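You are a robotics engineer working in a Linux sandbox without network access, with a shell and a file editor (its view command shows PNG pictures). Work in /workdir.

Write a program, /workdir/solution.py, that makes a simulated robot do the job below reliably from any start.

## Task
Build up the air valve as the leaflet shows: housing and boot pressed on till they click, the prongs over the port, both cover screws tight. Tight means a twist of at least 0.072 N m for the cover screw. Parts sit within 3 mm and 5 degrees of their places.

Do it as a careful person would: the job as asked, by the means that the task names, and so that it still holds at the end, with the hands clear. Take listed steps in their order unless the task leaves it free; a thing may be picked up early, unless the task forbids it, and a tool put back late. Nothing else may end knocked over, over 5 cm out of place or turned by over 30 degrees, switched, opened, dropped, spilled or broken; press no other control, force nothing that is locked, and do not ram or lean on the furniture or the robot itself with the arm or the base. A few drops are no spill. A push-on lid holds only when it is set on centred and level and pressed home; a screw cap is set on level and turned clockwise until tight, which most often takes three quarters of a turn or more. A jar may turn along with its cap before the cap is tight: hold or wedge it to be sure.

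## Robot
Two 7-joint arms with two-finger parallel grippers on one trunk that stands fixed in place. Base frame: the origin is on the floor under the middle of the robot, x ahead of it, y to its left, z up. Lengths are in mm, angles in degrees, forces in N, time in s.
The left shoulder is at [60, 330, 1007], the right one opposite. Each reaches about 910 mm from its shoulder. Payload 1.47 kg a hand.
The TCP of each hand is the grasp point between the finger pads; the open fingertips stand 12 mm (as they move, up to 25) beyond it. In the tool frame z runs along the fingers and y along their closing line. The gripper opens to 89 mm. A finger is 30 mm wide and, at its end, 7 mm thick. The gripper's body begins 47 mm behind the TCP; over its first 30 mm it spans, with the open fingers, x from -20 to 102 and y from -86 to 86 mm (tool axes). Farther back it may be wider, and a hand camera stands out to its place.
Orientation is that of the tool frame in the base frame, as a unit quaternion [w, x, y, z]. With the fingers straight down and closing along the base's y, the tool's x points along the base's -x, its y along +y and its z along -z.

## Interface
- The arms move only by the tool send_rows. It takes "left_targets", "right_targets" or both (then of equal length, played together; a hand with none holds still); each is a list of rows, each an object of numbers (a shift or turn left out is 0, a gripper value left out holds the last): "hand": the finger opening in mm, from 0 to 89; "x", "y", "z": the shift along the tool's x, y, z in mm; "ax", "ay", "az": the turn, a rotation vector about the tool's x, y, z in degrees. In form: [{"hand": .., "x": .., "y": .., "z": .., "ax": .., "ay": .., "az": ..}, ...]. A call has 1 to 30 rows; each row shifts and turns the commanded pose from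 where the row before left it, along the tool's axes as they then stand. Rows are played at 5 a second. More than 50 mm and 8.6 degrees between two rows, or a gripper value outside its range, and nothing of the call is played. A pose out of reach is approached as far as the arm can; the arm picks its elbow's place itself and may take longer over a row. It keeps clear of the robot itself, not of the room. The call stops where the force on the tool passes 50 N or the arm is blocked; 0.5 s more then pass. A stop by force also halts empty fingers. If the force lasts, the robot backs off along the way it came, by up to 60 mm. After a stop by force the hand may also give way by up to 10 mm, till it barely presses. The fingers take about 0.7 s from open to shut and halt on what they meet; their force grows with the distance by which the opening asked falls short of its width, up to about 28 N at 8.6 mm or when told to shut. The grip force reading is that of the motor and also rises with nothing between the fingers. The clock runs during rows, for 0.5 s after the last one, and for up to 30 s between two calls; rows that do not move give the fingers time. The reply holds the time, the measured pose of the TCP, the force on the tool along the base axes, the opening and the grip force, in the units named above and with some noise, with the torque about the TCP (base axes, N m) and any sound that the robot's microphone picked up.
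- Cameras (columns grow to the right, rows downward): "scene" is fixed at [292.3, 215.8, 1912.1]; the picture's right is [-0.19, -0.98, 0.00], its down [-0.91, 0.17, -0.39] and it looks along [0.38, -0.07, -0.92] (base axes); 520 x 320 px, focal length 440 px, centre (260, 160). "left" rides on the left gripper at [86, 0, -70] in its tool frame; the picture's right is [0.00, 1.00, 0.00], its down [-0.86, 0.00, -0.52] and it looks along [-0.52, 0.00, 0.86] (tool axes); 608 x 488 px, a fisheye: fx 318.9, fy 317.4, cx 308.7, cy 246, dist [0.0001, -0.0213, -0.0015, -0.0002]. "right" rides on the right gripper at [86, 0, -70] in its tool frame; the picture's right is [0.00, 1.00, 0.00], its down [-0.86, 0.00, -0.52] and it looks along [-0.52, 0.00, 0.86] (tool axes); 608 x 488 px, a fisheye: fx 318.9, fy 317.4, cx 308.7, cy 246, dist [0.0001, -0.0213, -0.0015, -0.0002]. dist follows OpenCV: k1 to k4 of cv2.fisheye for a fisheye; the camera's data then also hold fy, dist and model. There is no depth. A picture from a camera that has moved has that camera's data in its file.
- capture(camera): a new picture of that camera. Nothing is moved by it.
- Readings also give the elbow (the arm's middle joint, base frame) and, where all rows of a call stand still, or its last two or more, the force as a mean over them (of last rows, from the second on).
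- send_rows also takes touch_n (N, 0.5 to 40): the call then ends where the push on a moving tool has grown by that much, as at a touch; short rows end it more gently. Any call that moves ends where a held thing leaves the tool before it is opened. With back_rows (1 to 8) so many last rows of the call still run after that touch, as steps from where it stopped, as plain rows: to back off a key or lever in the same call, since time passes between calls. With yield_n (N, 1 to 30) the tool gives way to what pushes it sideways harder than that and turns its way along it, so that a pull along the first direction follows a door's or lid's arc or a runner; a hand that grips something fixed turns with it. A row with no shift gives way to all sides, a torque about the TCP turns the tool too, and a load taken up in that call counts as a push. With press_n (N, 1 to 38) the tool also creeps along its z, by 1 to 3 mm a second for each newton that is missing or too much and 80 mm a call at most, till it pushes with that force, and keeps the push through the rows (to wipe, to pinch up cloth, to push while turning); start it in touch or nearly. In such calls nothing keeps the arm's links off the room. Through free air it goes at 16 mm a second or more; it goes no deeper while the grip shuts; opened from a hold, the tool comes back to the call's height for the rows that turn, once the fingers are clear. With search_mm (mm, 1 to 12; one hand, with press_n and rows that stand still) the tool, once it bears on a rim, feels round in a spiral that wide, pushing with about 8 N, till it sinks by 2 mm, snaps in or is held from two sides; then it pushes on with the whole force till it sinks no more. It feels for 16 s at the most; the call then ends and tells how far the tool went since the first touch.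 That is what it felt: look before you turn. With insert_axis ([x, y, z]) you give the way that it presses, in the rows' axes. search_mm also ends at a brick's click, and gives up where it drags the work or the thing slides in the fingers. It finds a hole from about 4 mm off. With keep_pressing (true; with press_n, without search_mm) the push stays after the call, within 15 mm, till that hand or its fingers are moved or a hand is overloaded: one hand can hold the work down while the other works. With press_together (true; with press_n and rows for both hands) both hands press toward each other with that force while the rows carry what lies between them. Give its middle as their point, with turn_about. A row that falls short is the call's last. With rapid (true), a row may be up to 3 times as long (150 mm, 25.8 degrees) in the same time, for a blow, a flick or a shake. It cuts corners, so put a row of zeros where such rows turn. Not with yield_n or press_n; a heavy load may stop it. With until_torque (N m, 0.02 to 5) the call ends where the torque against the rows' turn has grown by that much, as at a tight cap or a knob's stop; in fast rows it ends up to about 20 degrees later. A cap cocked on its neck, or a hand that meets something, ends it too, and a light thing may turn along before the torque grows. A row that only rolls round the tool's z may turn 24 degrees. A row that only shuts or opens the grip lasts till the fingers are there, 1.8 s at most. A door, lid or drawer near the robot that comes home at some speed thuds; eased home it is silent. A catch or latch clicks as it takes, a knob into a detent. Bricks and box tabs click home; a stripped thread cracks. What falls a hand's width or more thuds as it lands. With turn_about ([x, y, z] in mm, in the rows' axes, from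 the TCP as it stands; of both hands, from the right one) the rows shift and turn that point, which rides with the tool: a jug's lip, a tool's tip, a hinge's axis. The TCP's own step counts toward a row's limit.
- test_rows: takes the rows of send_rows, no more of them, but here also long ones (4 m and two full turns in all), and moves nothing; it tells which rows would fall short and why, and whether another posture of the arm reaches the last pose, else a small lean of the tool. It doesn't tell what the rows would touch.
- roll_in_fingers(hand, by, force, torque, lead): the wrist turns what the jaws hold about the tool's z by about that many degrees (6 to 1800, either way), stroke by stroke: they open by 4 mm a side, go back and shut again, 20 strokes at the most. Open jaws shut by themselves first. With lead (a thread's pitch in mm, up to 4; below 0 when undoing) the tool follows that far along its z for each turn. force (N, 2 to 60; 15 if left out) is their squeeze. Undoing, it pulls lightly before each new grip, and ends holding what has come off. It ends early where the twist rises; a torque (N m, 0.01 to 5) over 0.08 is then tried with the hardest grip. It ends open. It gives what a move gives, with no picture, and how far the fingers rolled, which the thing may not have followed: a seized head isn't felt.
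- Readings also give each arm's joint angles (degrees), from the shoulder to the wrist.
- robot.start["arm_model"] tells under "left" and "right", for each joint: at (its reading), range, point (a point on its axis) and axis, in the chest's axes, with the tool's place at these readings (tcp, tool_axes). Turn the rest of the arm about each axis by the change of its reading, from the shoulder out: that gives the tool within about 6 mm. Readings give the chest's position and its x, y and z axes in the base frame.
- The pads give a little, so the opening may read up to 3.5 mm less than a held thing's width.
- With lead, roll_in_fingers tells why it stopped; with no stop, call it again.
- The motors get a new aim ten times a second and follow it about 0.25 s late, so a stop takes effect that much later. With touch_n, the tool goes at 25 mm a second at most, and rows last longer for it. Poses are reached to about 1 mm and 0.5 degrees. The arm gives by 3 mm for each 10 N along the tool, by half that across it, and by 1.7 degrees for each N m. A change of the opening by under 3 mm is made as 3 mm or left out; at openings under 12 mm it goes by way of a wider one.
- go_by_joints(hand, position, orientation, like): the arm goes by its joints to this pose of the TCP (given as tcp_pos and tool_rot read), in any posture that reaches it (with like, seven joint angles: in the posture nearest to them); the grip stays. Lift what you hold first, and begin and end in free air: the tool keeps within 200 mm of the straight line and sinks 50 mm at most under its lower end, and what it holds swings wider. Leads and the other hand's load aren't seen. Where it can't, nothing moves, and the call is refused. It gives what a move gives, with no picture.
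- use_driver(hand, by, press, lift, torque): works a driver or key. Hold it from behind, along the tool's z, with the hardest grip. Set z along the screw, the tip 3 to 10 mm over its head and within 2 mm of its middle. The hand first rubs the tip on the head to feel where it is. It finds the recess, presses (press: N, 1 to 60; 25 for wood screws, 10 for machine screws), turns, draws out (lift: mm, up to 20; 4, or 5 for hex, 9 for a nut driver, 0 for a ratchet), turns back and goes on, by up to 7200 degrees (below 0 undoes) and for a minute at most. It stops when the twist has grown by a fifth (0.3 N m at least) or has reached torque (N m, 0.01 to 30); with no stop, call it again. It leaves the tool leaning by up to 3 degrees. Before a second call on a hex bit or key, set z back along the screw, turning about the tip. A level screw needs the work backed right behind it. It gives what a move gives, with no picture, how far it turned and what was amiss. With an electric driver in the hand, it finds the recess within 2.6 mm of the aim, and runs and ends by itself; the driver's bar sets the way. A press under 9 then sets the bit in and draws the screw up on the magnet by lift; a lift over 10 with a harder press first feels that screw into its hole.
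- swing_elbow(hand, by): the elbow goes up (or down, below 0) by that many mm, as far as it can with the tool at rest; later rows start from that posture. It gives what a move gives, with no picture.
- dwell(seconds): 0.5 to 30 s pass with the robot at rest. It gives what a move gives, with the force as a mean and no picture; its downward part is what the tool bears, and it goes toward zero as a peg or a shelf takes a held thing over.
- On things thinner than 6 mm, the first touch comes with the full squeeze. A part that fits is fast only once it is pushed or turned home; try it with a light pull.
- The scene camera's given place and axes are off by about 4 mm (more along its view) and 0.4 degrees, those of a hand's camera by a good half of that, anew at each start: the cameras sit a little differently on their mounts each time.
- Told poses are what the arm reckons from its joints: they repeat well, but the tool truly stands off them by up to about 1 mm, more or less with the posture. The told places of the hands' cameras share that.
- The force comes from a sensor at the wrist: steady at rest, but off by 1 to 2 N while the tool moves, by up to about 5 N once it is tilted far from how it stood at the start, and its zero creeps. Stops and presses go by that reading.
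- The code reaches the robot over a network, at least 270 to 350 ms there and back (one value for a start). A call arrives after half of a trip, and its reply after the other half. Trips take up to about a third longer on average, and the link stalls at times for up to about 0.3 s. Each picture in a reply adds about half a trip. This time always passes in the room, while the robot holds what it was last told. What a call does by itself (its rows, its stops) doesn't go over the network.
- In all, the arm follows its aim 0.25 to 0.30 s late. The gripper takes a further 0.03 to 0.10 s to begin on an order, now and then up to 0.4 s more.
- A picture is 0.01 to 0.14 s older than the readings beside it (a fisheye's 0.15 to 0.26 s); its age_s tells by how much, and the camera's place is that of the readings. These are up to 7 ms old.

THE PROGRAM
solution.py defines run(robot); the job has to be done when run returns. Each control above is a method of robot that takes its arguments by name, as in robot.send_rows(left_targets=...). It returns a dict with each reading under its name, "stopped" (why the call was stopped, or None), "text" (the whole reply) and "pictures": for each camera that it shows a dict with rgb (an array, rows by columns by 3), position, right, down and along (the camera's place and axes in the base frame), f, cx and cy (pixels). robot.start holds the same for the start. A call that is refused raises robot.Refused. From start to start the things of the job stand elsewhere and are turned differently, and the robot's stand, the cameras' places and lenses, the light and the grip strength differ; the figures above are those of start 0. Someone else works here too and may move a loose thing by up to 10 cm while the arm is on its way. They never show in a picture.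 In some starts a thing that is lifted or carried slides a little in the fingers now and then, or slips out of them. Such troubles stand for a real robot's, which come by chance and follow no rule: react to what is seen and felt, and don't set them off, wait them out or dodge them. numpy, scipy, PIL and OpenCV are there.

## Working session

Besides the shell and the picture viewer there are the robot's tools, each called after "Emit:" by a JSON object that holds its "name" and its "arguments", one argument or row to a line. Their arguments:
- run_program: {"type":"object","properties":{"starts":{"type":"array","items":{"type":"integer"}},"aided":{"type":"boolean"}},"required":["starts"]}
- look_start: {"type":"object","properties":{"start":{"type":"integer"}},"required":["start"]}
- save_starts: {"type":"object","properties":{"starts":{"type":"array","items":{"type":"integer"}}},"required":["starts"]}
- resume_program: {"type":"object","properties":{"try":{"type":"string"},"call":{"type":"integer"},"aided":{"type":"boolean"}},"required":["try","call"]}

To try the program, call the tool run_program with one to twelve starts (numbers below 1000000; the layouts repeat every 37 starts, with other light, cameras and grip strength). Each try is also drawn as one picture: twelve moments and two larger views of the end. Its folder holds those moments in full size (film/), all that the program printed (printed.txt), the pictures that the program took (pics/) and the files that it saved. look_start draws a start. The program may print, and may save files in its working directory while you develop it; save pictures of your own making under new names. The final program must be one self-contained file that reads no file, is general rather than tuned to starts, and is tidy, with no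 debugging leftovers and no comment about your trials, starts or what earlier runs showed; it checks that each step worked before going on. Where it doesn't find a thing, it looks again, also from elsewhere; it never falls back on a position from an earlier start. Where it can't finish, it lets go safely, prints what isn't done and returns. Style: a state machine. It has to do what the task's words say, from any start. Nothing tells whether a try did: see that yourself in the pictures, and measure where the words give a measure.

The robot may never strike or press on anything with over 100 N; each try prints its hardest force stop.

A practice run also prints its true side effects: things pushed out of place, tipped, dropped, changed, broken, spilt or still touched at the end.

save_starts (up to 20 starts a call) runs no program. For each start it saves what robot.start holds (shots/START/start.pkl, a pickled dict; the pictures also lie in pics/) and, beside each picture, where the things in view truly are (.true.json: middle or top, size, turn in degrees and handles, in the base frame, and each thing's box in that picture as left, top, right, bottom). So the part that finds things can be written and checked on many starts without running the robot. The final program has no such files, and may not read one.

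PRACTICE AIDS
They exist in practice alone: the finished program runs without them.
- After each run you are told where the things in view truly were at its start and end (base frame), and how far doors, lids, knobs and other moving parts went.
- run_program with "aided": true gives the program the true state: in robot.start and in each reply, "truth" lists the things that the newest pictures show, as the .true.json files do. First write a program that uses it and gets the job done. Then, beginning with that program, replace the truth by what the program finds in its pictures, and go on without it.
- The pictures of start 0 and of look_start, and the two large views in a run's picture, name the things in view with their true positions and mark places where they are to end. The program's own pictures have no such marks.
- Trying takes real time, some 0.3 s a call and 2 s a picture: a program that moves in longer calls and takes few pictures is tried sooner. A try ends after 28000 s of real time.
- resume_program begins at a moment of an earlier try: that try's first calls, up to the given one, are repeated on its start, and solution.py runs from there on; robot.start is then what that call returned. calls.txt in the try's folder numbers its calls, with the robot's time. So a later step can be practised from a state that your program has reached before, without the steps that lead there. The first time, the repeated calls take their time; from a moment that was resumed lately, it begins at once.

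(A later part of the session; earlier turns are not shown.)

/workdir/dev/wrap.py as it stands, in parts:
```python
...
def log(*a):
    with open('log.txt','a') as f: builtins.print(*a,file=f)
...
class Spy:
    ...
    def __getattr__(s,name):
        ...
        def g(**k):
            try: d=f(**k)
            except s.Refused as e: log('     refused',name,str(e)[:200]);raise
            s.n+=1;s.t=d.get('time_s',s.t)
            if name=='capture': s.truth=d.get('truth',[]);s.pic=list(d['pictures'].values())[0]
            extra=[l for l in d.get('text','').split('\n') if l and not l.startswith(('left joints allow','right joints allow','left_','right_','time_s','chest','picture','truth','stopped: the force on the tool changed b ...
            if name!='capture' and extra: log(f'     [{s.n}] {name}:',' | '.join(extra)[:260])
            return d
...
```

Emit:
{"name": "run_program", "arguments": {
  "starts": [3,12,13,35],
  "aided": true
}}

```text
start 3: the program ran to its end; ended at 1182 s after 638 calls; force stops 0; side effects: none; picture: runs/032_start3/film.png
truly, at the start (base frame, mm): inlet spring middle [758.0, 457.0, 755.0], turned -7.0 degrees; inlet poppet middle [547.0, 194.0, 770.0], turned 137.0 degrees; fibre gasket middle [590.0, 395.0, 761.0], turned -90.0 degrees; piston spring middle [563.0, 468.0, 758.0], turned 25.0 degrees; valve piston middle [666.0, 406.0, 775.0], turned -178.0 degrees; rubber buffer middle [629.0, -300.0, 747.0], turned 42.0 degrees; thrust ring middle [707.0, -238.0, 762.0], turned -90.0 degrees; top cover middle [693.0, -70.0, 767.0], turned -90.0 degrees; plunger middle [645.0, -172.0, 771.0], turned -90.0 degrees; piston housing middle [703.0, 297.0, 780.0], turned -90.0 degrees; dust boot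 middle [699.0, -189.0, 762.0], turned -90.0 degrees; cross screwdriver middle [570.0, -145.0, 767.0], turned -90.0 degrees; mounted air valve middle [643.0, 80.0, 802.0], turned -90.0 degrees; valve board middle [645.0, 80.0, 752.0], turned -90.0 degrees
truly, at the end (base frame, mm): top cover middle [642.0, 80.0, 912.0], turned -89.0 degrees; plunger middle [645.0, -172.0, 771.0], turned -90.0 degrees; piston housing middle [647.0, 80.0, 872.0], turned -90.0 degrees; cover screw middle [780.0, -22.0, 744.0], turned 89.0 degrees; cover screw middle [791.0, 60.0, 743.0], turned 125.0 degrees; dust boot middle [699.0, -189.0, 762.0], turned -90.0 degrees

start 12: the program ran to its end; ended at 1677 s after 837 calls; force stops 0; side effects: none; picture: runs/032_start12/film.png
truly, at the start (base frame, mm): inlet spring middle [743.0, 286.0, 755.0], turned 19.0 degrees; inlet poppet middle [492.0, 124.0, 770.0], turned -75.0 degrees; fibre gasket middle [540.0, 345.0, 761.0], turned -90.0 degrees; piston spring middle [515.0, 221.0, 770.0], turned -25.0 degrees; valve piston middle [715.0, 385.0, 763.0], turned -118.0 degrees; rubber buffer middle [638.0, -217.0, 759.0], turned -11.0 degrees; thrust ring middle [657.0, -288.0, 762.0], turned -90.0 degrees; top cover middle [643.0, -120.0, 767.0], turned -90.0 degrees; plunger middle [595.0, -222.0, 771.0], turned -90.0 degrees; piston housing middle [637.0, 195.0, 780.0], turned -90.0 degrees; dust boot middle [592.0, -288.0, 762.0], turned -90.0 degrees; cross screwdriver middle [520.0, -195.0, 767.0], turned -90.0 degrees; mounted air valve middle [593.0, 30.0, 802.0], turned -90.0 degrees; valve board middle [595.0, 30.0, 752.0], turned -90.0 degrees
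truly, at the end (base frame, mm): fibre gasket middle [601.0, 30.0, 851.0], turned -119.0 degrees; top cover middle [593.0, 29.0, 912.0], turned -90.0 degrees; plunger middle [595.0, -222.0, 771.0], turned -90.0 degrees; piston housing middle [597.0, 30.0, 872.0], turned -90.0 degrees; cover screw middle [603.0, -17.0, 905.0], turned -36.0 degrees; dust boot middle [592.0, -288.0, 762.0], turned -90.0 degrees

start 13: the program ran to its end; ended at 1425 s after 804 calls; force stops 0; side effects: none; picture: runs/032_start13/film.png
truly, at the start (base frame, mm): inlet spring middle [629.0, 364.0, 755.0], turned -39.0 degrees; inlet poppet middle [503.0, -45.0, 770.0], turned -22.0 degrees; fibre gasket middle [540.0, 295.0, 761.0], turned -90.0 degrees; piston spring middle [719.0, 325.0, 758.0], turned 132.0 degrees; valve piston middle [509.0, 181.0, 775.0], turned 111.0 degrees; rubber buffer middle [623.0, -412.0, 747.0], turned -76.0 degrees; thrust ring middle [657.0, -338.0, 762.0], turned -90.0 degrees; top cover middle [642.0, -170.0, 767.0], turned -90.0 degrees; plunger middle [595.0, -272.0, 771.0], turned -90.0 degrees; piston housing middle [637.0, 145.0, 780.0], turned -90.0 degrees; dust boot middle [526.0, -400.0, 750.0], turned -163.0 degrees; cross screwdriver middle [520.0, -245.0, 767.0], turned -90.0 degrees; mounted air valve middle [593.0, -20.0, 802.0], turned -90.0 degrees; valve board middle [595.0, -20.0, 752.0], turned -90.0 degrees
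truly, at the end (base frame, mm): valve piston middle [601.0, -19.0, 888.0], turned 89.0 degrees; rubber buffer middle [600.0, -19.0, 896.0], turned 52.0 degrees; thrust ring middle [601.0, -19.0, 905.0], turned -61.0 degrees; top cover middle [593.0, -20.0, 912.0], turned -91.0 degrees; plunger middle [595.0, -272.0, 771.0], turned -90.0 degrees; piston housing middle [597.0, -20.0, 872.0], turned -90.0 degrees; cover screw middle [602.0, 27.0, 905.0], turned 151.0 degrees; cover screw middle [743.0, -9.0, 743.0], turned 54.0 degrees; dust boot middle [526.0, -400.0, 750.0], turned -163.0 degrees; cross screwdriver middle [520.0, -245.0, 767.0], turned -90.0 degrees

start 35: the program ran to its end; ended at 1087 s after 565 calls; force stops 0; side effects: none; picture: runs/032_start35/film.png
truly, at the start (base frame, mm): inlet spring middle [741.0, 264.0, 755.0], turned 26.0 degrees; inlet poppet middle [497.0, 18.0, 770.0], turned 29.0 degrees; fibre gasket middle [540.0, 345.0, 761.0], turned -90.0 degrees; piston spring middle [605.0, 289.0, 770.0], turned 175.0 degrees; valve piston middle [632.0, 415.0, 763.0], turned -118.0 degrees; rubber buffer middle [657.0, -222.0, 759.0], turned -90.0 degrees; thrust ring middle [657.0, -288.0, 762.0], turned -90.0 degrees; top cover middle [643.0, -120.0, 767.0], turned -90.0 degrees; plunger middle [595.0, -222.0, 771.0], turned -90.0 degrees; piston housing middle [637.0, 195.0, 780.0], turned -90.0 degrees; dust boot middle [605.0, -360.0, 750.0], turned -33.0 degrees; cross screwdriver middle [520.0, -195.0, 767.0], turned -90.0 degrees; mounted air valve middle [593.0, 30.0, 802.0], turned -90.0 degrees; valve board middle [595.0, 30.0, 752.0], turned -90.0 degrees
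truly, at the end (base frame, mm): valve piston middle [600.0, 30.0, 888.0], turned -158.0 degrees; thrust ring middle [599.0, 31.0, 905.0], turned -57.0 degrees; top cover middle [592.0, 30.0, 912.0], turned -90.0 degrees; plunger middle [595.0, -222.0, 771.0], turned -90.0 degrees; piston housing middle [597.0, 30.0, 872.0], turned -90.0 degrees; cover screw middle [727.0, 24.0, 743.0], turned -136.0 degrees; cover screw middle [709.0, 106.0, 743.0], turned 0.0 degrees; dust boot middle [605.0, -360.0, 750.0], turned -33.0 degrees
```

```bash
cd /workdir; cut -c1-190 runs/032_start3/log.txt | head -190
```

```text
#0 ORIENT  call 0 t 0
   calibrate d [-3.8 -2.8 -1. ] 0.67
   valve [650.2  80.2 848.5] 0.12 [(array([1. , 1.6, 2.1]), array([-0.1,  0.2,  0.1])), (array([-1. ,  1.4, -0. ]), array([-0.1, -0. , -0.1]))]
#1 SURVEY inlet spring call 36 t 78
    spring[111 371]t19 poppet[-98 114]t0 gasket[-54 315]t23 housing[ 58 217]t0 spring[-83 388]t0 piston[ 20 326]t0 buffer[ -16 -379]t0 ring[  62 -317]t0 cover[  48 -150]t0 screw[ 135 -101]t8
   cpu 65
#2 LOCATE inlet spring call 61 t 117
   examine inlet spring f0.98 s1.10 u0.0 t0
   at [112.7 376.5 -12. ] tilt 0.0 TRUE-me [0.1 0.3 0.3] tilt 0/0
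#3 PICK inlet spring call 68 t 159
   seat(l s0 tau42 pt42 tw116>55 o10 c4.5)
   refine 1 f0.90 s0.85 d [-0.7  1.8 -0. ]
   refine 3 f0.97 s1.00 d [ 0.1  0.2 -0. ]
   feel False tool-goal [-0.3  0.6  0.1] F [0.3 0.3 0.3] gap 34.8
   in hand gap 24.9 d [0.6 0.1 0.2] [-0.   0.2  0. ] TRUE-me [0.  0.1 0.8] tilt 0/0
#4 AIM inlet spring call 82 t 183
   in hand gap 24.9 d [-0.1  0.2  0.1] [-0.1 -0.1  0.1] TRUE-me [-0.1 -0.3  1.1] tilt 0/0
#5 SEAT inlet spring call 85 t 190
     [91] send_rows: stopped in row 20 (left hand): the force on the tool changed by as much as was asked; the commanded pose now lies on the row's line, as far along as the tool got
   feel True tool-goal [-0.5 -0.3 12. ] F [-0.3  0.4  0.9] gap 24.9
#6 VERIFY inlet spring call 94 t 205
   fit d [-0.8  0.6 -1.1] tilt 3.6 q 0.44 257
   at [ -0.8   0.6 -42.6] tilt 3.6 TRUE-me [-0.1 -0.2  2.5] tilt 0/4
#7 LOCATE inlet poppet call 100 t 215
   examine inlet poppet f1.41 s0.96 u0.0 t0
   examine rubber buffer f0.14 s0.43 u0.0 t0
   examine thrust ring f-0.34 s0.00 u0.0 t15
   examine dust boot f0.29 s0.46 u1.1 t3
   at [-97.8 113.8  -0. ] tilt 0.0 TRUE-me [-0.4  0.1 -0.2] tilt 0/0
#8 PICK inlet poppet call 106 t 225
   seat(r s0 tau10 pt10 tw47>35 o10 c0.1)
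   refine 1 f1.69 s0.92 d [ 0.3  0.6 -0. ]
   refine 1 f1.69 s0.92 d [ 0.3  0.6 -0. ]
   feel False tool-goal [-0.4 -0.8 -1.2] F [ 0.3 -0.5  0.1] gap 21.5
   in hand gap 11.9 d [-0.2  0.  -0.1] [-0. -0. -0.] TRUE-me [-0.5 -0.5 -0.8] tilt 1/0
#9 AIM inlet poppet call 121 t 254
   in hand gap 11.9 d [ 0.2 -0.   0.1] [0. 0. 0.] TRUE-me [-1.5 -0.7 -0.5] tilt 1/0
#10 SEAT inlet poppet call 124 t 259
     [126] send_rows: stopped in row 17 (right hand): the force on the tool changed by as much as was asked; the commanded pose now lies on the row's line, as far along as the tool got
   feel True tool-goal [0.2 1.  3.6] F [ 0.4 -0.2  0.8] gap 11.9
#11 VERIFY inlet poppet call 129 t 269
   fit d [-0.4  0.5  0.2] tilt 0.7 q 0.54 250
   at [ -0.4   0.5 -25.3] tilt 0.7 TRUE-me [ 0.3 -0.6  0.5] tilt 0/1
#12 LOCATE fibre gasket call 135 t 279
   examine fibre gasket f1.76 s1.06 u0.0 t0
   examine piston spring f0.01 s0.00 u0.0 t25
   at [-54.7 315.1   8. ] tilt 0.0 TRUE-me [-0.6 -0.2  0.1] tilt 0/0
#13 PICK fibre gasket call 142 t 294
   seat(l s0 tau0 pt0 tw11>-25 o10 c0.0)
   refine 1 f1.43 s1.04 d [ 0.4 -0.1 -0.1]
   refine 3 f1.65 s1.09 d [ 0.  -0.1 -0.3]
   feel False tool-goal [-0.9 -0.3 -0.2] F [0.1 0.9 0.1] gap 73.7
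   in hand gap 62.9 d [-0.1  0.4  0.2] [-0.5 -0.5  0. ] TRUE-me [-1.1 -0.5  0.4] tilt 2/1
#14 AIM fibre gasket call 155 t 314
   in hand gap 62.9 d [-0.2 -0.3  0.2] [-0.3  0.2 -0. ] TRUE-me [-1.   0.7  0.7] tilt 1/0
#15 SEAT fibre gasket call 158 t 320
     [164] send_rows: stopped in row 5 (left hand): the force on the tool changed by as much as was asked; the commanded pose now lies on the row's line, as far along as the tool got
   feel True tool-goal [ 0.2 -0.1  5.2] F [0.3 0.7 0.9] gap 62.9
#16 VERIFY fibre gasket call 167 t 332
   fit d [-0.4  0.1 -0.4] tilt 0.9 q 0.65 631
   at [-0.4  0.1 -0.1] tilt 0.9 TRUE-me [ 0.2 -0.2  1.7] tilt 0/1
#17 LOCATE piston housing call 173 t 340
   examine piston housing f1.59 s1.34 u1.4 t0
   at [ 61.  217.1  -1.3] tilt 0.3 TRUE-me [-0.1 -0.1  1.6] tilt 0/0 yaw -90.0/0.5
#18 PICK piston housing call 179 t 350
   seat(l s0 tau0 pt0 tw-90>-90 o10 c0.7)
   refine 1 f1.28 s1.23 d [-0.3  0.2 -0. ]
   refine 3 f1.47 s1.29 d [-0.2  0.  -0. ]
   feel False tool-goal [-0.2  0.6  0.3] F [-0.1  0.2  0.8] gap 23.5
   in hand gap 13.6 d [-0.4  0.3  0.4] [-0.7  0.1 -0.8] TRUE-me [-0.7 -0.2  1.6] tilt 1/1 yaw -89.0/1.1
#19 AIM piston housing call 191 t 371
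   in hand gap 13.6 d [-0.1  0.4  0.5] [-1.3  0.1 -0.1] TRUE-me [-0.8 -0.6  1.8] tilt 2/1 yaw -90.0/0.2
#20 SEAT piston housing call 194 t 376
     [198] send_rows: stopped in row 14 (left hand): the force on the tool changed by as much as was asked; the commanded pose now lies on the row's line, as far along as the tool got
   feel True tool-goal [0.  0.2 3. ] F [ 0.1  0.2 -0.2] gap 13.6
#21 PRESS piston housing call 201 t 388
     [204] send_rows: stopped in row 6 (left hand): the force on the tool changed by as much as was asked; the commanded pose now lies on the row's line, as far along as the tool got
   feel True tool-goal [0.4 0.  6.1] F [-0.3  0.2  1.1] gap 75.7
     [205] send_rows: heard: snap
   press 20 True z 914.6 [-5.9  0.6 19.4]
     [206] send_rows: stopped in row 2 (left hand): the held thing left the tool; the commanded pose is now the measured one
#22 VERIFY piston housing call 207 t 401
   fit d [ 0.3 -0.1 -0.7] tilt 0.3 q 0.65 1304
   fit d [ 0.1 -0.2 -0.7] tilt 0.0 q 0.65 1303
   at [ 0.1 -0.2 -5.2] tilt 0.0 TRUE-me [-0.3  0.1  1. ] tilt 0/0 yaw -90.0/0.3
#23 LOCATE piston spring call 213 t 409
   examine piston spring f-0.61 s0.00 u0.0 t25
   examine piston spring f1.49 s1.26 u0.0 t0
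  !! The piston spring is not where it was.
   at [-31.9 446.2 -12. ] tilt 0.0 TRUE-me [-0.3 -0.3  0.8] tilt 0/0
#24 LOCATE piston spring call 219 t 422
   examine piston spring f1.43 s1.12 u0.0 t0
   at [-31.8 445.8 -12. ] tilt 0.0 TRUE-me [-0.4  0.1  0.8] tilt 0/0
#25 PICK piston spring call 225 t 432
   seat(l s0 tau5 pt5 tw18>-20 o10 c2.0)
   refine 1 f1.59 s0.93 d [0.5 0.3 0. ]
   refine 3 f1.47 s1.09 d [ 0.1  0.  -0. ]
   feel False tool-goal [-0.6 -0.4 -0. ] F [0.4 0.1 0.3] gap 40.0
   in hand gap 29.9 d [0.2 0.3 0.2] [-0.3  0.3 -0. ] TRUE-me [-0.7 -0.1 -0. ] tilt 0/1
#26 AIM piston spring call 236 t 448
   in hand gap 29.9 d [-0.4 -0.1  1.7] [ 0.5 -1.5  0. ] TRUE-me [-0.3  0.3  1.8] tilt 1/1
#27 SEAT piston spring call 239 t 455
     [245] send_rows: stopped in row 30 (left hand): the force on the tool changed by as much as was asked; the commanded pose now lies on the row's line, as far along as the tool got
   feel True tool-goal [0.3 0.2 7.6] F [0.  0.1 0.8] gap 29.9
#28 VERIFY piston spring call 248 t 473
   fit d [1.9 0.9 0.5] tilt 2.9 q 0.52 290
   at [ 2.   0.6 -7. ] tilt 2.9 TRUE-me [-1.5 -0.4  0.4] tilt 0/3
#29 LOCATE valve piston call 254 t 480
   examine valve piston f1.49 s1.09 u0.0 t0
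   examine plunger f0.44 s0.21 u0.0 t90
   at [ 21.1 325.7  -0. ] tilt 0.0 TRUE-me [-0.3  0.1  0.4] tilt 0/0
#30 PICK valve piston call 260 t 493
   seat(l s0 tau5 pt5 tw9>-25 o10 c0.0)
   refine 1 f1.43 s1.18 d [ 0.1 -0.1 -0. ]
   refine 3 f1.48 s1.16 d [-0.   0.2 -0.2]
   feel False tool-goal [-0.7  0.1 -1.6] F [0.  0.  0.6] gap 24.4
   in hand gap 13.9 d [-0.9  0.2  2. ] [-0.1 -2.3  0. ] TRUE-me [0.1 0.6 1.7] tilt 1/2
#31 AIM valve piston call 270 t 509
   in hand gap 13.9 d [ 0.4 -0.2  0. ] [0.1 0.1 0. ] TRUE-me [ 0.1 -0.4  2.4] tilt 2/0
#32 SEAT valve piston call 273 t 516
     [277] send_rows: stopped in row 22 (left hand): the force on the tool changed by as much as was asked; the commanded pose now lies on the row's line, as far along as the tool got
   feel True tool-goal [ 0.3 -0.4  1.8] F [-0.2  0.   0.4] gap 13.9
#33 VERIFY valve piston call 280 t 529
   fit d [0.7 0.  0.1] tilt 0.4 q 0.65 350
   at [ 0.7 -0.2 15.6] tilt 0.4 TRUE-me [-0.8  0.2  1.2] tilt 0/0
#34 LOCATE rubber buffer call 286 t 537
   examine rubber buffer f1.36 s0.78 u0.0 t0
   examine dust boot f1.17 s0.58 u0.2 t24
   at [ -16.2 -379.8  -12. ] tilt 0.0 TRUE-me [-0.  -0.3  0.5] tilt 0/0
#35 PICK rubber buffer call 293 t 552
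   seat(r s0 tau10 pt10 tw-87>35 o10 c1.1)
   refine 1 f1.57 s0.80 d [-0.3 -0.7 -0. ]
   refine 3 f1.44 s0.78 d [-0.2 -0.2 -0.1]
   feel False tool-goal [ 0.8 -0.3  0.1] F [ 0.  -0.1  0.3] gap 42.9
     [301] send_rows: stopped in row 2 (right hand): the held thing left the tool; the commanded pose is now the measured one
  !! PICK: the right hand was stopped: stopped in row 2 (right hand): the held thing left the tool; the commanded pose is now the measured one
#36 RECOVER rubber buffer call 301 t 570
#37 SURVEY rubber buffer call 303 t 573
    buffer[ -14 -379]t0 ring[  62 -317]t0 cover[  48 -150]t0 screw[ 136 -101]t81 screw[147 -19]t79 plunger[   0 -251]t0 boot[  54 -268]t0 screwdriver[ -75 -223]t87 cloth 1311
   cpu 36
#38 LOCATE rubber buffer call 328 t 612
   examine rubber buffer f1.37 s0.81 u0.0 t0
   examine dust boot f1.20 s0.63 u0.2 t24
   at [ -15.2 -380.4  -12. ] tilt 0.0 TRUE-me [-0.   0.3  0.5] tilt 0/0
#39 PICK rubber buffer call 335 t 655
   seat(r s0 tau10 pt10 tw91>-110 o10 c2.4)
   refine 1 f0.82 s0.83 d [-0.5  0.9 -0. ]
   refine 3 f1.16 s0.79 d [-0.2  0.2 -0.2]
   feel False tool-goal [0.2 0.2 0.9] F [-0.3 -0.1  0.1] gap 43.2
   in hand gap 31.6 d [-0.3  0.2  0. ] [ 0.   0.1 -0. ] TRUE-me [0.7 0.4 1.4] tilt 1/0
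#40 AIM rubber buffer call 347 t 677
   in hand gap 31.6 d [-0.2  0.3 -0. ] [-0.   0.1 -0. ] TRUE-me [0.7 0.4 0.7] tilt 0/0
#41 SEAT rubber buffer call 351 t 688
     [357] send_rows: stopped in row 6 (right hand): the force on the tool changed by as much as was asked; the commanded pose now lies on the row's line, as far along as the tool got
   feel True tool-goal [-0.2  0.2 22.4] F [-0.5 -0.1  0.2] gap 31.6
     [362] send_rows: stopped in row 7 (right hand): the force on the tool changed by as much as was asked; the commanded pose now lies on the row's line, as far along as the tool got
   feel True tool-goal [-0.4 -0.  22.7] F [-0.6 -0.4  0.2] gap 31.6
     [367] send_rows: stopped in row 15 (right hand): the force on the tool changed by as much as was asked; the commanded pose now lies on the row's line, as far along as the tool got
   feel True tool-goal [-0.2 -0.4  2.3] F [-0.5  0.   0.5] gap 33.1
#42 VERIFY rubber buffer call 370 t 718
   fit d [-0.3 -0.1 -0.5] tilt 0.0 q 0.77 223
   at [ 0.3 -0.6 39. ] tilt 0.0 TRUE-me [0.5 0.4 2. ] tilt 0/0
#43 LOCATE thrust ring call 376 t 730
   examine thrust ring f1.45 s0.89 u0.0 t0
   at [  61.7 -318.3    8. ] tilt 0.0 TRUE-me [ 0.1  0.1 -0.1] tilt 0/0
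#44 PICK thrust ring call 382 t 740
   seat(r s1 tau10 pt10 tw-34>35 o10 c1.6)
   refine 1 f1.78 s0.98 d [ 0.4 -0.3 -0. ]
   refine 3 f1.57 s0.94 d [ 0.1 -0.1 -0.1]
   feel False tool-goal [ 0.2 -0.2  0.8] F [ 0.  -0.2  0.1] gap 48.1
  !! PICK: the fingers did not close well on the thrust ring
#45 RECOVER thrust ring call 390 t 752
#46 LOCATE thrust ring call 392 t 755
   examine thrust ring f1.44 s1.08 u0.8 t20
   at [  50.9 -334.9    5.5] tilt 19.5 TRUE-me [-0.1 -0.5  1.5] tilt 21/20
#47 PICK thrust ring call 398 t 763
   seat(r s0 tau16 pt11 tw-124>35 o10 c1.7)
   refine 1 f1.51 s1.05 d [-0.5  0.2  0. ]
   refine 3 f1.47 s1.03 d [-0.2  0.1 -0. ]
   feel False tool-goal [-0.3  0.3 -0.4] F [ 0.  -0.2  0.3] gap 47.6
   in hand gap 37.1 d [0.3 0.1 0.1] [ 0.  -0.1  0. ] TRUE-me [ 0.7 -0.1  1.1] tilt 21/20
#48 AIM thrust ring call 408 t 778
   in hand gap 37.1 d [ 0.8 -0.2  0.5] [-0. -0. -0.] TRUE-me [ 0.1 -0.3  1.1] tilt 1/0
#49 SEAT thrust ring call 411 t 786
     [417] send_rows: stopped in row 9 (right hand): the force on the tool changed by as much as was asked; the commanded pose now lies on the row's line, as far along as the tool got
   feel True tool-goal [0.6 0.1 2.7] F [0. 0. 1.] gap 37.1
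#50 VERIFY thrust ring call 420 t 800
   fit d [ 0.2  0.4 -0.2] tilt 1.5 q 0.62 225
   at [ 0.8 -0.  53.3] tilt 1.5 TRUE-me [-0.  -0.2  1. ] tilt 0/2
#51 LOCATE top cover call 426 t 808
```

```bash
cd /workdir; sed -i "s/'stopped: the force on the tool changed by as much'))\]/'stopped: the force on the tool changed by as much')) and 'changed by as much as was asked' not in l]/" dev/wrap.py
cat > dev/lg.sh <<'EOF'
#!/bin/bash
# usage: lg.sh runs/NNN_startS [from-pattern] [width]
grep -v 'changed by as much as was asked' $1/log.txt | sed -E 's/; the commanded pose is now the measured one//' | sed -n "/${2:-ORIENT}/,\$p" | cut -c1-${3:-170}
EOF
dev/lg.sh runs/032_start3 'LOCATE top cover' | head -50; echo ======; dev/lg.sh runs/032_start12 'LOCATE cover screw' | head -90; ls -la --time-style=full-iso runs/032_*/log.txt runs/032_*/pics/000_left.png; grep -c . /tmp/plans.txt
```

```text
#51 LOCATE top cover call 426 t 808
   examine top cover f1.44 s0.92 u0.0 t0
   at [  55.3 -149.8   -0. ] tilt 0.0 TRUE-me [-0.4 -0.2 -0.1] tilt 0/0 yaw -90.0/0.7
#52 PICK top cover call 432 t 818
   seat(r s0 tau10 pt10 tw31>30 o10 c0.5)
   refine 1 f1.45 s1.00 d [ 0.8 -0.  -0. ]
   refine 3 f1.45 s0.94 d [ 0.3 -0.1 -0.2]
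   feel False tool-goal [-0.3  0.2  0. ] F [0.1 0.3 0.2] gap 61.5
     [440] send_rows: stopped in row 2 (right hand): the held thing left the tool
  !! PICK: the right hand was stopped: stopped in row 2 (right hand): the held thing left the tool
#53 RECOVER top cover call 440 t 835
#54 SURVEY top cover call 442 t 838
    cover[  50 -149]t0 screw[146 -19]t71 screw[ 136 -102]t75 plunger[   0 -251]t0 boot[  54 -268]t0 screwdriver[ -75 -223]t86 cloth 1279
   cpu 31
#55 LOCATE top cover call 467 t 873
   examine top cover f1.44 s0.92 u0.0 t0
   at [  57.4 -148.7   -0. ] tilt 0.0 TRUE-me [-0.6 -0.4 -0.1] tilt 0/0 yaw -90.0/0.8
#56 PICK top cover call 474 t 918
   seat(l s0 tau16 pt16 tw-44>-45 o10 c0.9)
   refine 1 f1.81 s0.97 d [ 0.9 -0.4  0. ]
   refine 1 f1.81 s0.97 d [ 0.9 -0.4  0. ]
   feel False tool-goal [ 0.4 -0.1 -0.9] F [0.3 0.2 0.5] gap 60.9
   in hand gap 49.6 d [ 0.1 -0.2  0.1] [ 0.1 -0.2  0. ] TRUE-me [-1.7  0.5  0.5] tilt 0/1 yaw -90.0/-0.9
#57 AIM top cover call 485 t 943
   in hand gap 49.6 d [ 0.  -0.2  0.2] [0.1 0.  0.1] TRUE-me [-2.   0.1  0.4] tilt 1/0 yaw -89.0/0.0
#58 SEAT top cover call 488 t 949
   feel True tool-goal [ 0.  -0.3  3.5] F [0.2 0.4 0.7] gap 49.6
#59 VERIFY top cover call 494 t 960
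   fit d [-0.8  0.5 -0.4] tilt 0.7 q 0.5 701
   fit d [-0.7  0.4 -0.2] tilt 0.0 q 0.49 701
   at [-0.6  0.1 46.3] tilt 0.0 TRUE-me [-0.5 -0.2  2.1] tilt 0/0 yaw -89.0/1.1
#60 LOCATE cover screw call 500 t 968
   examine cover screw f2.34 s0.86 u0.0 t81
   examine plunger f1.13 s0.24 u0.0 t0
   at [149.3 -11.1 -10.1] tilt 80.7 TRUE-me [-1.  -0.5 -0.3] tilt 80/81
#61 PICK cover screw call 506 t 976
  !! PICK: no way was found to take the cover screw
#62 RECOVER cover screw call 506 t 976
#63 LOCATE cover screw call 508 t 982
   examine cover screw f2.06 s0.89 u0.0 t81
   examine plunger f1.04 s0.28 u0.4 t2
   at [151.1 -11.5 -10.1] tilt 80.7 TRUE-me [-0.7 -1.  -0.3] tilt 80/81
#64 PICK cover screw call 514 t 990
  !! PICK: no way was found to take the cover screw
#65 RECOVER cover screw call 514 t 990
#66 LOCATE cover screw call 516 t 995
   examine cover screw f2.31 s0.80 u0.0 t81
   examine plunger f1.07 s0.31 u0.2 t4
   at [149.6 -11.1 -10.1] tilt 80.7 TRUE-me [-1.2 -0.6 -0.3] tilt 80/81
#67 PICK cover screw call 525 t 1006
======
#56 LOCATE cover screw call 488 t 860
   examine cover screw f2.31 s1.03 u0.0 t81
   examine plunger f0.28 s0.17 u0.0 t90
   at [ 149.6 -267.1  -10.1] tilt 80.7 TRUE-me [-0.6 -0.8 -0.3] tilt 80/81
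#57 PICK cover screw call 494 t 872
  !! PICK: no way was found to take the cover screw
#58 RECOVER cover screw call 494 t 872
#59 LOCATE cover screw call 496 t 877
   examine cover screw f2.41 s1.30 u0.5 t76
   examine plunger f0.54 s0.28 u0.0 t0
   at [ 149.4 -266.6  -10.7] tilt 75.9 TRUE-me [-0.4 -1.1 -0.5] tilt 80/76
#60 PICK cover screw call 502 t 888
  !! PICK: no way was found to take the cover screw
#61 RECOVER cover screw call 502 t 888
#62 LOCATE cover screw call 504 t 894
   examine cover screw f1.84 s1.05 u0.0 t81
   examine plunger f0.31 s0.19 u0.0 t90
   at [ 148.9 -266.6  -10.1] tilt 80.7 TRUE-me [ 0.2 -1.  -0.3] tilt 80/81
#63 PICK cover screw call 513 t 910
  !! PICK: no way was found to take the cover screw
#64 RECOVER cover screw call 513 t 910
#65 LOCATE cover screw call 515 t 916
   examine cover screw f1.85 s1.05 u0.0 t81
   examine plunger f0.20 s0.24 u0.0 t0
   at [ 148.9 -267.4  -10.1] tilt 80.7 TRUE-me [-0.2 -0.8 -0.3] tilt 80/81
#66 PICK cover screw call 524 t 932
  !! PICK: no way was found to take the cover screw
#67 RECOVER cover screw call 524 t 932
#68 LOCATE cover screw call 526 t 939
   examine cover screw f1.82 s1.08 u0.3 t77
   examine plunger f0.45 s0.17 u0.0 t0
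   at [ 149.1 -266.6   -9.9] tilt 76.5 TRUE-me [-0.2 -1.2 -1.2] tilt 80/77
#69 PICK cover screw call 535 t 957
  !! PICK: no way was found to take the cover screw
#70 RECOVER cover screw call 535 t 957
#71 LOCATE cover screw call 537 t 964
   examine cover screw f1.93 s1.13 u0.2 t75
   examine plunger f0.23 s0.16 u0.0 t90
   at [ 148.9 -266.7  -10.3] tilt 75.0 TRUE-me [-0.2 -1.3 -1. ] tilt 80/75
#72 PICK cover screw call 546 t 980
  !! PICK: no way was found to take the cover screw
#73 RECOVER cover screw call 546 t 980
#74 LOCATE cover screw call 548 t 986
   examine cover screw f1.90 s0.95 u0.0 t81
   examine plunger f0.22 s0.19 u0.0 t0
   at [ 149.1 -267.2  -10.1] tilt 80.7 TRUE-me [-0.5 -1.  -0.3] tilt 80/81
#75 PICK cover screw call 557 t 1002
  !! PICK: no way was found to take the cover screw
#76 RECOVER cover screw call 557 t 1002
#77 LOCATE cover screw call 559 t 1009
   examine cover screw f2.24 s1.15 u0.9 t74
   examine plunger f0.06 s0.18 u0.0 t0
   at [ 148.6 -266.6  -11.1] tilt 73.9 TRUE-me [ 0.1 -1.3 -0.4] tilt 80/74
#78 PICK cover screw call 568 t 1023
  !! PICK: no way was found to take the cover screw
#79 RECOVER cover screw call 568 t 1023
#80 LOCATE cover screw call 570 t 1030
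   examine cover screw f1.84 s1.01 u0.0 t81
   examine plunger f0.26 s0.11 u0.0 t90
   at [ 148.6 -267.1  -10.1] tilt 80.7 TRUE-me [ 0.1 -1.3 -0.3] tilt 80/81
#81 PICK cover screw call 579 t 1048
  !! PICK: no way was found to take the cover screw
#82 RECOVER cover screw call 579 t 1048
#83 LOCATE cover screw call 581 t 1054
   examine cover screw f1.84 s0.90 u0.0 t81
   examine plunger f0.23 s0.17 u0.0 t90
   at [ 149.  -267.5  -10.1] tilt 80.7 TRUE-me [-0.4 -0.9 -0.3] tilt 80/81
#84 PICK cover screw call 590 t 1071
   RELAY(r s1 tau81 pt0 tw141>60 o10 c3.6) ->t81 [-152.5  -49.9]
   refine 1 f3.16 s0.94 d [ 1.3  1.7 -0. ]
   refine 4 f2.02 s0.84 d [ 0.  -0.1  0. ]
   feel True tool-goal [0.6 0.5 1.5] F [-0.2 -0.4 -0.1] gap 18.5
   in hand gap 9.1 d [-0.1 -0.4 -0. ] [ 0.  -0.   0.1] TRUE-me [ 0.1  0.1 -0.2] tilt 81/81
#85 PUT_DOWN cover screw call 601 t 1088
   in hand gap 9.1 d [1.3 0.3 2.5] [-0.  28.2 -0.1] TRUE-me [ 0.3 -2.5  3.1] tilt 81/52
   feel True tool-goal [-2.  -3.9  8.5] F [ 0.  -0.6 -0.8] gap 9.1
#86 LOCATE cover screw call 608 t 1101
   examine cover screw f2.13 s0.95 u0.2 t87
   examine plunger f0.10 s0.27 u0.0 t90
   at [-151.5  -52.6   -8.7] tilt 87.0 TRUE-me [-0.3 -0.4 -0.7] tilt 80/87
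#87 PICK cover screw call 617 t 1120
   RELAY(r s2 tau90 pt10 tw157>120 o10 c3.5) ->t100 [-155.8  -46.6]
   refine 1 f3.18 s1.12 d [ 0.2  0.8 -0. ]
   refine 4 f2.32 s0.93 d [0.1 0.6 0. ]
   feel False tool-goal [ 0.2  0.3 -0.1] F [ 0.1 -0.3 -0.7] gap 27.6
   in hand gap 17.8 d [0.2 0.3 0.1] [-0.  0.  0.] TRUE-me [ 0.3 -1.1 -0. ] tilt 80/87
#88 PUT_DOWN cover screw call 628 t 1139
   in hand gap 17.8 d [0.  0.4 1.4] [-0.3  0.1  0.2] TRUE-me [-0.6 -0.9  1.9] tilt 93/100
   feel True tool-goal [0.1 0.1 0.7] F [ 0.  -0.1  0. ] gap 17.8
#89 LOCATE cover screw call 635 t 1150
-rw-r--r-- 1 agent agent  28653 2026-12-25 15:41:08.362019547 +0000 runs/032_start12/log.txt
-rw-r--r-- 1 agent agent 389474 1970-01-01 00:00:00.000000000 +0000 runs/032_start12/pics/000_left.png
-rw-r--r-- 1 agent agent  27626 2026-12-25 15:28:22.102019547 +0000 runs/032_start13/log.txt
-rw-r--r-- 1 agent agent 443035 1970-01-01 00:00:00.000000000 +0000 runs/032_start13/pics/000_left.png
-rw-r--r-- 1 agent agent  18257 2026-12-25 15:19:08.442019547 +0000 runs/032_start3/log.txt
-rw-r--r-- 1 agent agent 340727 1970-01-01 00:00:00.000000000 +0000 runs/032_start3/pics/000_left.png
-rw-r--r-- 1 agent agent  17952 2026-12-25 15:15:35.634019547 +0000 runs/032_start35/log.txt
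-rw-r--r-- 1 agent agent 334465 1970-01-01 00:00:00.000000000 +0000 runs/032_start35/pics/000_left.png
518
```

```bash
cd /workdir; dev/lg.sh runs/032_start12 '#89 ' | head -60; echo =====; dev/lg.sh runs/032_start13 'LOCATE cover screw' | grep -v examine | head -64; echo ====; grep -h '!!' runs/032_*/log.txt | cut -c1-110 | sort | uniq -c | sort -rn
```

```text
#89 LOCATE cover screw call 635 t 1150
   examine cover screw f1.97 s0.86 u0.0 t81
   examine plunger f0.15 s0.17 u0.0 t90
   at [-156.6  -47.1  -10.1] tilt 80.7 TRUE-me [-0.4 -1.1 -0.3] tilt 80/81
#90 PICK cover screw call 644 t 1168
   seat(l s0 tau81 pt1 tw-150>65 o10 c4.7)
   refine 1 f0.54 s0.56 d [-0.7  1.   0. ]
   refine 1 f0.54 s0.56 d [-0.7  1.   0. ]
   feel False tool-goal [-0.1 -0.   0.4] F [ 0.2 -0.5  0.3] gap 18.9
   in hand gap 9.1 d [ 0.3 -0.4  0.1] [ 0.  -0.  -0.2] TRUE-me [-1.4  0.4  1. ] tilt 80/81
#91 AIM cover screw call 658 t 1195
   in hand gap 9.1 d [0.3 0.2 0.4] [-0.  -0.1  0.1] TRUE-me [ 0.3  2.7 -1.8] tilt 4/0
#92 SEAT cover screw call 662 t 1208
   feel True tool-goal [-0.1 -0.2 12.4] F [ 1.5 -0.7  1.9] gap 9.1
   feel True tool-goal [ 0.1  0.1 12.4] F [ 1.3 -0.5  1.9] gap 9.1
   feel True tool-goal [-0.2 -0.  12.2] F [ 2.  -0.7  1.8] gap 9.1
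   feel True tool-goal [ 0.3  0.5 12.2] F [ 1.5 -0.9  1.7] gap 9.1
   feel True tool-goal [-0.1 -0.3 11.2] F [ 1.4 -0.8  0.7] gap 9.1
   feel True tool-goal [-0.   0.1 12.4] F [ 1.8 -0.5  1.6] gap 9.1
   feel True tool-goal [-0.8 -0.7  6.2] F [-0.7 -1.2  0.3] gap 8.8
   feel True tool-goal [ 0.8 -0.1 12.6] F [ 1.3 -1.1  1.9] gap 8.8
   feel True tool-goal [-0.1 -0.8  3.4] F [ 1.6 -1.4  1.6] gap 8.8
#93 VERIFY cover screw call 707 t 1266
   fit d [ 0.8  0.2 -0.5] tilt 0.6 q 0.49 135
   at [ 3.2 46.1 46.5] tilt 0.6 TRUE-me [-1.4  0.1 -0. ] tilt 0/1
#94 LOCATE cover screw call 713 t 1278
   examine cover screw f2.40 s1.07 u0.0 t81
   examine plunger f0.22 s0.31 u0.0 t90
   at [-140.8   19.4  -10.1] tilt 80.7 TRUE-me [-1.   1.  -0.3] tilt 80/81
#95 PICK cover screw call 719 t 1288
   seat(r s0 tau81 pt6 tw66>-65 o10 c3.6)
   refine 1 f2.09 s1.18 d [-0.3  1.1  0. ]
   refine 1 f2.09 s1.18 d [-0.3  1.1  0. ]
   feel False tool-goal [ 1.3  0.3 -0.6] F [-0.1 -0.2 -0.2] gap 18.5
   in hand gap 9.1 d [0.3 0.4 0.1] [-0.   0.   0.1] TRUE-me [0.1 0.2 1.2] tilt 80/81
#96 AIM cover screw call 730 t 1309
   in hand gap 9.1 d [0.2 0.3 0.3] [-0.  -0.1  0.1] TRUE-me [-0.3  0.1  1.6] tilt 2/0
#97 SEAT cover screw call 734 t 1319
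   feel True tool-goal [ 0.1  0.1 -0.7] F [-0.4  0.4 -0.5] gap 9.1
#98 VERIFY cover screw call 739 t 1327
   fit d [-0.5 -0.6 -0.8] tilt 1.4 q 0.52 120
   at [  1.4 -47.7  46.2] tilt 1.4 TRUE-me [1.1 1.  0.3] tilt 0/1
#99 TIGHTEN cover screw call 745 t 1338
   feel True tool-goal [-0.2  0.8  5.9] F [ 0.4 -0.1 -0.1] gap 15.7
     [755] roll_in_fingers: fingers rolled: 900.0 | strokes: 7
   feel True tool-goal [-0.3  0.3  5.4] F [ 0.3 -0.2  0.8] gap 14.3
     [762] roll_in_fingers: fingers rolled: 900.0 | strokes: 7
   feel True tool-goal [ 0.2 -0.1  5.5] F [0.1 0.  0.7] gap 14.3
     [769] roll_in_fingers: fingers rolled: 301.0 | strokes: 5 | stopped: the twist at the wrist rose to the torque asked for
   feel True tool-goal [ 0.1 -0.1  5.3] F [0.  0.1 0.4] gap 14.3
   feel True tool-goal [0.3 0.3 5.7] F [-0.1  0.1  0.4] gap 16.1
     [784] roll_in_fingers: fingers rolled: 2.0 | strokes: 2 | stopped: the twist at the wrist rose to the torque asked for
   feel True tool-goal [0.4 0.4 5.4] F [0.1 0.2 0.4] gap 15.7
   feel True tool-goal [-0.4  0.1  5.7] F [0.  0.2 0.3] gap 16.1
     [802] roll_in_fingers: fingers rolled: 2.0 | strokes: 2 | stopped: the twist at the wrist rose to the torque asked for
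   feel True tool-goal [-0.3  0.1  5.3] F [ 0.  -0.2  0.9] gap 15.7
   feel True tool-goal [0.4 0.  5.9] F [-0.3  0.2  0.2] gap 16.1
     [818] roll_in_fingers: fingers rolled: 8.0 | strokes: 2 | stopped: the twist at the wrist rose to the torque asked for
   feel True tool-goal [ 0.4 -0.3  6.2] F [0.2 0.4 0.2] gap 15.7
  !! TIGHTEN: a screw does not get tight
=====
#54 LOCATE cover screw call 619 t 1067
   at [ 132.6 -321.4  -10. ] tilt 78.7 TRUE-me [-1.  -0.2 -0.7] tilt 80/79
#55 PICK cover screw call 625 t 1077
   seat(r s0 tau81 pt9 tw-122>130 o10 c6.5)
   refine 1 f2.32 s1.11 d [-1.1 -0.3  0. ]
   refine 3 f2.10 s0.96 d [-0.5  0.4 -0. ]
   feel False tool-goal [ 0.7 -0.1 -0. ] F [-0.9  1.4  1.4] gap 18.7
   in hand gap 9.2 d [0.4 0.1 0.2] [-0.  -0.1  0.1] TRUE-me [0.  0.2 0.6] tilt 80/78
#56 AIM cover screw call 637 t 1098
   in hand gap 8.8 d [0.1 0.1 0.1] [-0.   0.   0.1] TRUE-me [-0.1  0.6  0.5] tilt 3/0
#57 SEAT cover screw call 641 t 1111
   feel True tool-goal [0.2 0.2 4.1] F [-2.1  0.5 -0.6] gap 8.8
   feel True tool-goal [0.2 0.3 5.1] F [-2.2  0.5 -0.5] gap 8.8
   feel True tool-goal [0.2 0.3 1. ] F [-1.2  1.2 -0.6] gap 8.8
#58 VERIFY cover screw call 660 t 1138
   fit d [-0.1  0.6 -1.3] tilt 1.3 q 0.58 138
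   at [ 2.8 46.8 45.7] tilt 1.3 TRUE-me [-0.6  0.4  0.8] tilt 0/1
#59 LOCATE cover screw call 666 t 1150
   at [144.9  19.3 -10.1] tilt 80.7 TRUE-me [ 0.   0.  -0.3] tilt 80/81
#60 PICK cover screw call 672 t 1160
  !! PICK: no way was found to take the cover screw
#61 RECOVER cover screw call 672 t 1160
#62 LOCATE cover screw call 674 t 1166
   at [144.3  19.1 -10.1] tilt 80.7 TRUE-me [-0.  -0.  -0.3] tilt 80/81
#63 PICK cover screw call 680 t 1174
  !! PICK: no way was found to take the cover screw
#64 RECOVER cover screw call 680 t 1174
#65 LOCATE cover screw call 682 t 1180
   at [144.6  19.4 -10.1] tilt 80.7 TRUE-me [ 0.3 -0.1 -0.3] tilt 80/81
#66 PICK cover screw call 691 t 1195
  !! PICK: no way was found to take the cover screw
#67 RECOVER cover screw call 691 t 1195
#68 LOCATE cover screw call 693 t 1201
   at [144.5  19.2  -9.8] tilt 81.9 TRUE-me [ 0.4  0.2 -0.5] tilt 80/82
#69 PICK cover screw call 702 t 1217
  !! PICK: no way was found to take the cover screw
#70 RECOVER cover screw call 702 t 1217
#71 LOCATE cover screw call 704 t 1224
   at [144.8  19.4 -10.1] tilt 80.7 TRUE-me [ 0.2 -0.1 -0.3] tilt 80/81
#72 PICK cover screw call 713 t 1241
  !! PICK: no way was found to take the cover screw
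#73 RECOVER cover screw call 713 t 1241
#74 LOCATE cover screw call 715 t 1247
   at [145.1  19.3 -10.1] tilt 80.7 TRUE-me [ 0.1  0.1 -0.3] tilt 80/81
#75 PICK cover screw call 724 t 1264
  !! PICK: no way was found to take the cover screw
#76 RECOVER cover screw call 724 t 1264
#77 LOCATE cover screw call 726 t 1270
   at [144.6  19.4 -10.1] tilt 82.4 TRUE-me [ 0.3  0.  -0.1] tilt 80/82
#78 PICK cover screw call 735 t 1288
  !! PICK: no way was found to take the cover screw
#79 RECOVER cover screw call 735 t 1288
#80 LOCATE cover screw call 737 t 1294
   at [144.5  18.8 -10.1] tilt 80.7 TRUE-me [ 0.2  0.4 -0.3] tilt 80/81
#81 PICK cover screw call 746 t 1309
  !! PICK: no way was found to take the cover screw
#82 RECOVER cover screw call 746 t 1309
#83 LOCATE cover screw call 748 t 1317
   at [144.4  18.9 -10.1] tilt 80.7 TRUE-me [ 0.3  0.4 -0.3] tilt 80/81
#84 PICK cover screw call 757 t 1332
  !! PICK: no way was found to take the cover screw
#85 RECOVER cover screw call 757 t 1332
#86 LOCATE cover screw call 759 t 1338
   at [144.6  19.2 -10.2] tilt 81.7 TRUE-me [ 0.1  0.1 -0.1] tilt 80/82
====
     47   !! PICK: no way was found to take the cover screw
      2   !! PICK: the right hand was stopped: stopped in row 2 (right hand): the held thing left the tool; the comman
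      2   !! Not done: fit the cover screw, fit the cover screw, fit the plunger, fit the dust boot, tighten a cover s
      1   !! The piston spring is not where it was.
      1   !! TIGHTEN: a screw does not get tight
      1   !! TIGHTEN: a screw could not be turned: it turns too hard, or the strokes slip, at about 0.01 N m
      1   !! SEAT: the rubber buffer would not go in
      1   !! PICK: the fingers met something on the way to the cover screw
      1   !! PICK: the fingers did not close well on the thrust ring
      1   !! Not done: fit the plunger, fit the dust boot, tighten a cover screw, tighten a cover screw
      1   !! Not done: fit the cover screw, fit the plunger, fit the dust boot, tighten a cover screw, tighten a cover
```

```bash
cd /workdir; grep -E "^[0-9]|NONE|RELAY" /tmp/plans.txt | sed -E 's/\(([lr]) (s[0-9]) [^)]*c([0-9.]+)[^)]*\)/(\1\2 c\3)/g; s/ +/ /g' | awk '/^[0-9]/{h=$0;next}{print h" |"$0}' | cut -c1-150 | grep NONE; grep -c RELAY /tmp/plans.txt; grep "screw" /tmp/plans.txt | grep -c RELAY;  grep RELAY /tmp/plans.txt | grep -v screw | sed -E 's/\(([lr]) (s[0-9]) [^)]*c([0-9.]+)[^)]*\)/(\1\2 c\3)/g; s/ +/ /g' | cut -c1-120
```

```text
0 B[695. 130.]  | cover screw t81 [-110. -59.12] NONE 1.3s
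1 B[645. 80.]  | piston housing t23 [115.09 160.02] NONE 0.9s
8 B[545. -20.]  | cover screw t81 [-149.35 -207.96] NONE 1.2s
9 B[645. -70.]  | cover screw t81 [-84.8 -58.71] NONE 1.5s
10 B[595. 30.]  | cover screw t81 [-131.12 -11. ] NONE 1.2s
11 B[595. -70.]  | cover screw t81 [-120.54 -87.25] NONE 1.4s
13 B[595. -20.]  | cover screw t81 [-131.12 -33.8 ] NONE 1.3s
16 B[645. -70.]  | cover screw t81 [-133.69 -99.56] NONE 1.2s
17 B[595. -20.]  | cover screw t81 [-138.46 -29.98] NONE 1.2s
19 B[545. -70.]  | cover screw t81 [-148.35 -131.5 ] NONE 1.2s
21 B[645. -20.]  | cover screw t81 [-135.71 -137.2 ] NONE 1.8s
21 B[645. -20.]  | cover screw t81 [-148.88 -60.02] NONE 1.2s
22 B[645. 30.]  | cover screw t81 [89.04 -2.65] NONE 1.3s
23 B[695. 80.]  | cover screw t81 [ -31.31 -103.44] NONE 1.2s
28 B[695. 80.]  | cover screw t81 [-111.56 -117.31] NONE 3.2s
29 B[645. 30.]  | cover screw t81 [-125.54 -29.25] NONE 3.3s
31 B[595. -20.]  | top cover t14 [120.19 18. ] NONE 4.1s
36 B[645. 130.]  | cover screw t81 [ -30.56 -101.69] NONE 2.0s
37
17
 inlet spring t90 [131. 285.7] RELAY(ls1 c10.0) seat(ls0 c4.2) 7.0s
 top cover t0 [ 58.96 -163.37] RELAY(ls0 c2.4) seat(ls0 c0.0) 3.3s
 piston spring t0 [139.98 172. ] RELAY(ls0 c2.1) seat(rs0 c2.0) 2.4s
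 piston spring t90 [-132.02 191.2 ] RELAY(rs1 c6.8) seat(rs0 c2.2) 7.5s
 inlet spring t0 [131. 152.] RELAY(ls1 c4.1) seat(rs0 c4.0) 2.4s
 inlet spring t90 [-129. 85.3] RELAY(rs1 c6.3) seat(ls0 c4.3) 5.0s
 piston housing t0 [ 93.05 195.64] RELAY(ls1 c1.9) seat(ls0 c0.5) 1.3s
 piston spring t90 [-146.02 81.8 ] RELAY(rs1 c5.6) seat(rs0 c2.2) 5.4s
 piston spring t0 [152.98 277. ] RELAY(ls0 c4.2) seat(ls0 c2.0) 2.2s
 inlet spring t90 [-137. 208.3] RELAY(rs1 c6.3) seat(rs0 c3.9) 7.0s
 piston spring t90 [-134.02 202.2 ] RELAY(rs1 c6.9) seat(ls0 c2.3) 6.6s
 dust boot t180 [ 10.98 -408. ] RELAY(rs2 c6.1) seat(ls1 c4.7) 5.3s
 inlet spring t90 [-138. 336.3] RELAY(ls1 c5.7) seat(ls0 c4.3) 5.9s
 inlet spring t90 [-132. 182.3] RELAY(ls1 c8.5) seat(ls0 c4.3) 4.3s
 piston spring t0 [130.98 147. ] RELAY(ls1 c2.7) seat(ls0 c2.0) 2.4s
 piston spring t90 [ 16.06 399.02] RELAY(ls1 c6.1) seat(rs0 c2.7) 7.2s
 piston spring t90 [-142.02 209.8 ] RELAY(ls1 c5.6) seat(rs0 c2.2) 5.7s
 piston spring t0 [ 61.98 272. ] RELAY(ls0 c0.0) seat(rs0 c2.7) 2.5s
 inlet spring t90 [121.55 390.26] RELAY(ls1 c6.2) seat(rs0 c4.3) 11.3s
 piston spring t0 [ 9.98 383. ] RELAY(ls0 c0.0) seat(rs0 c2.7) 6.9s
```

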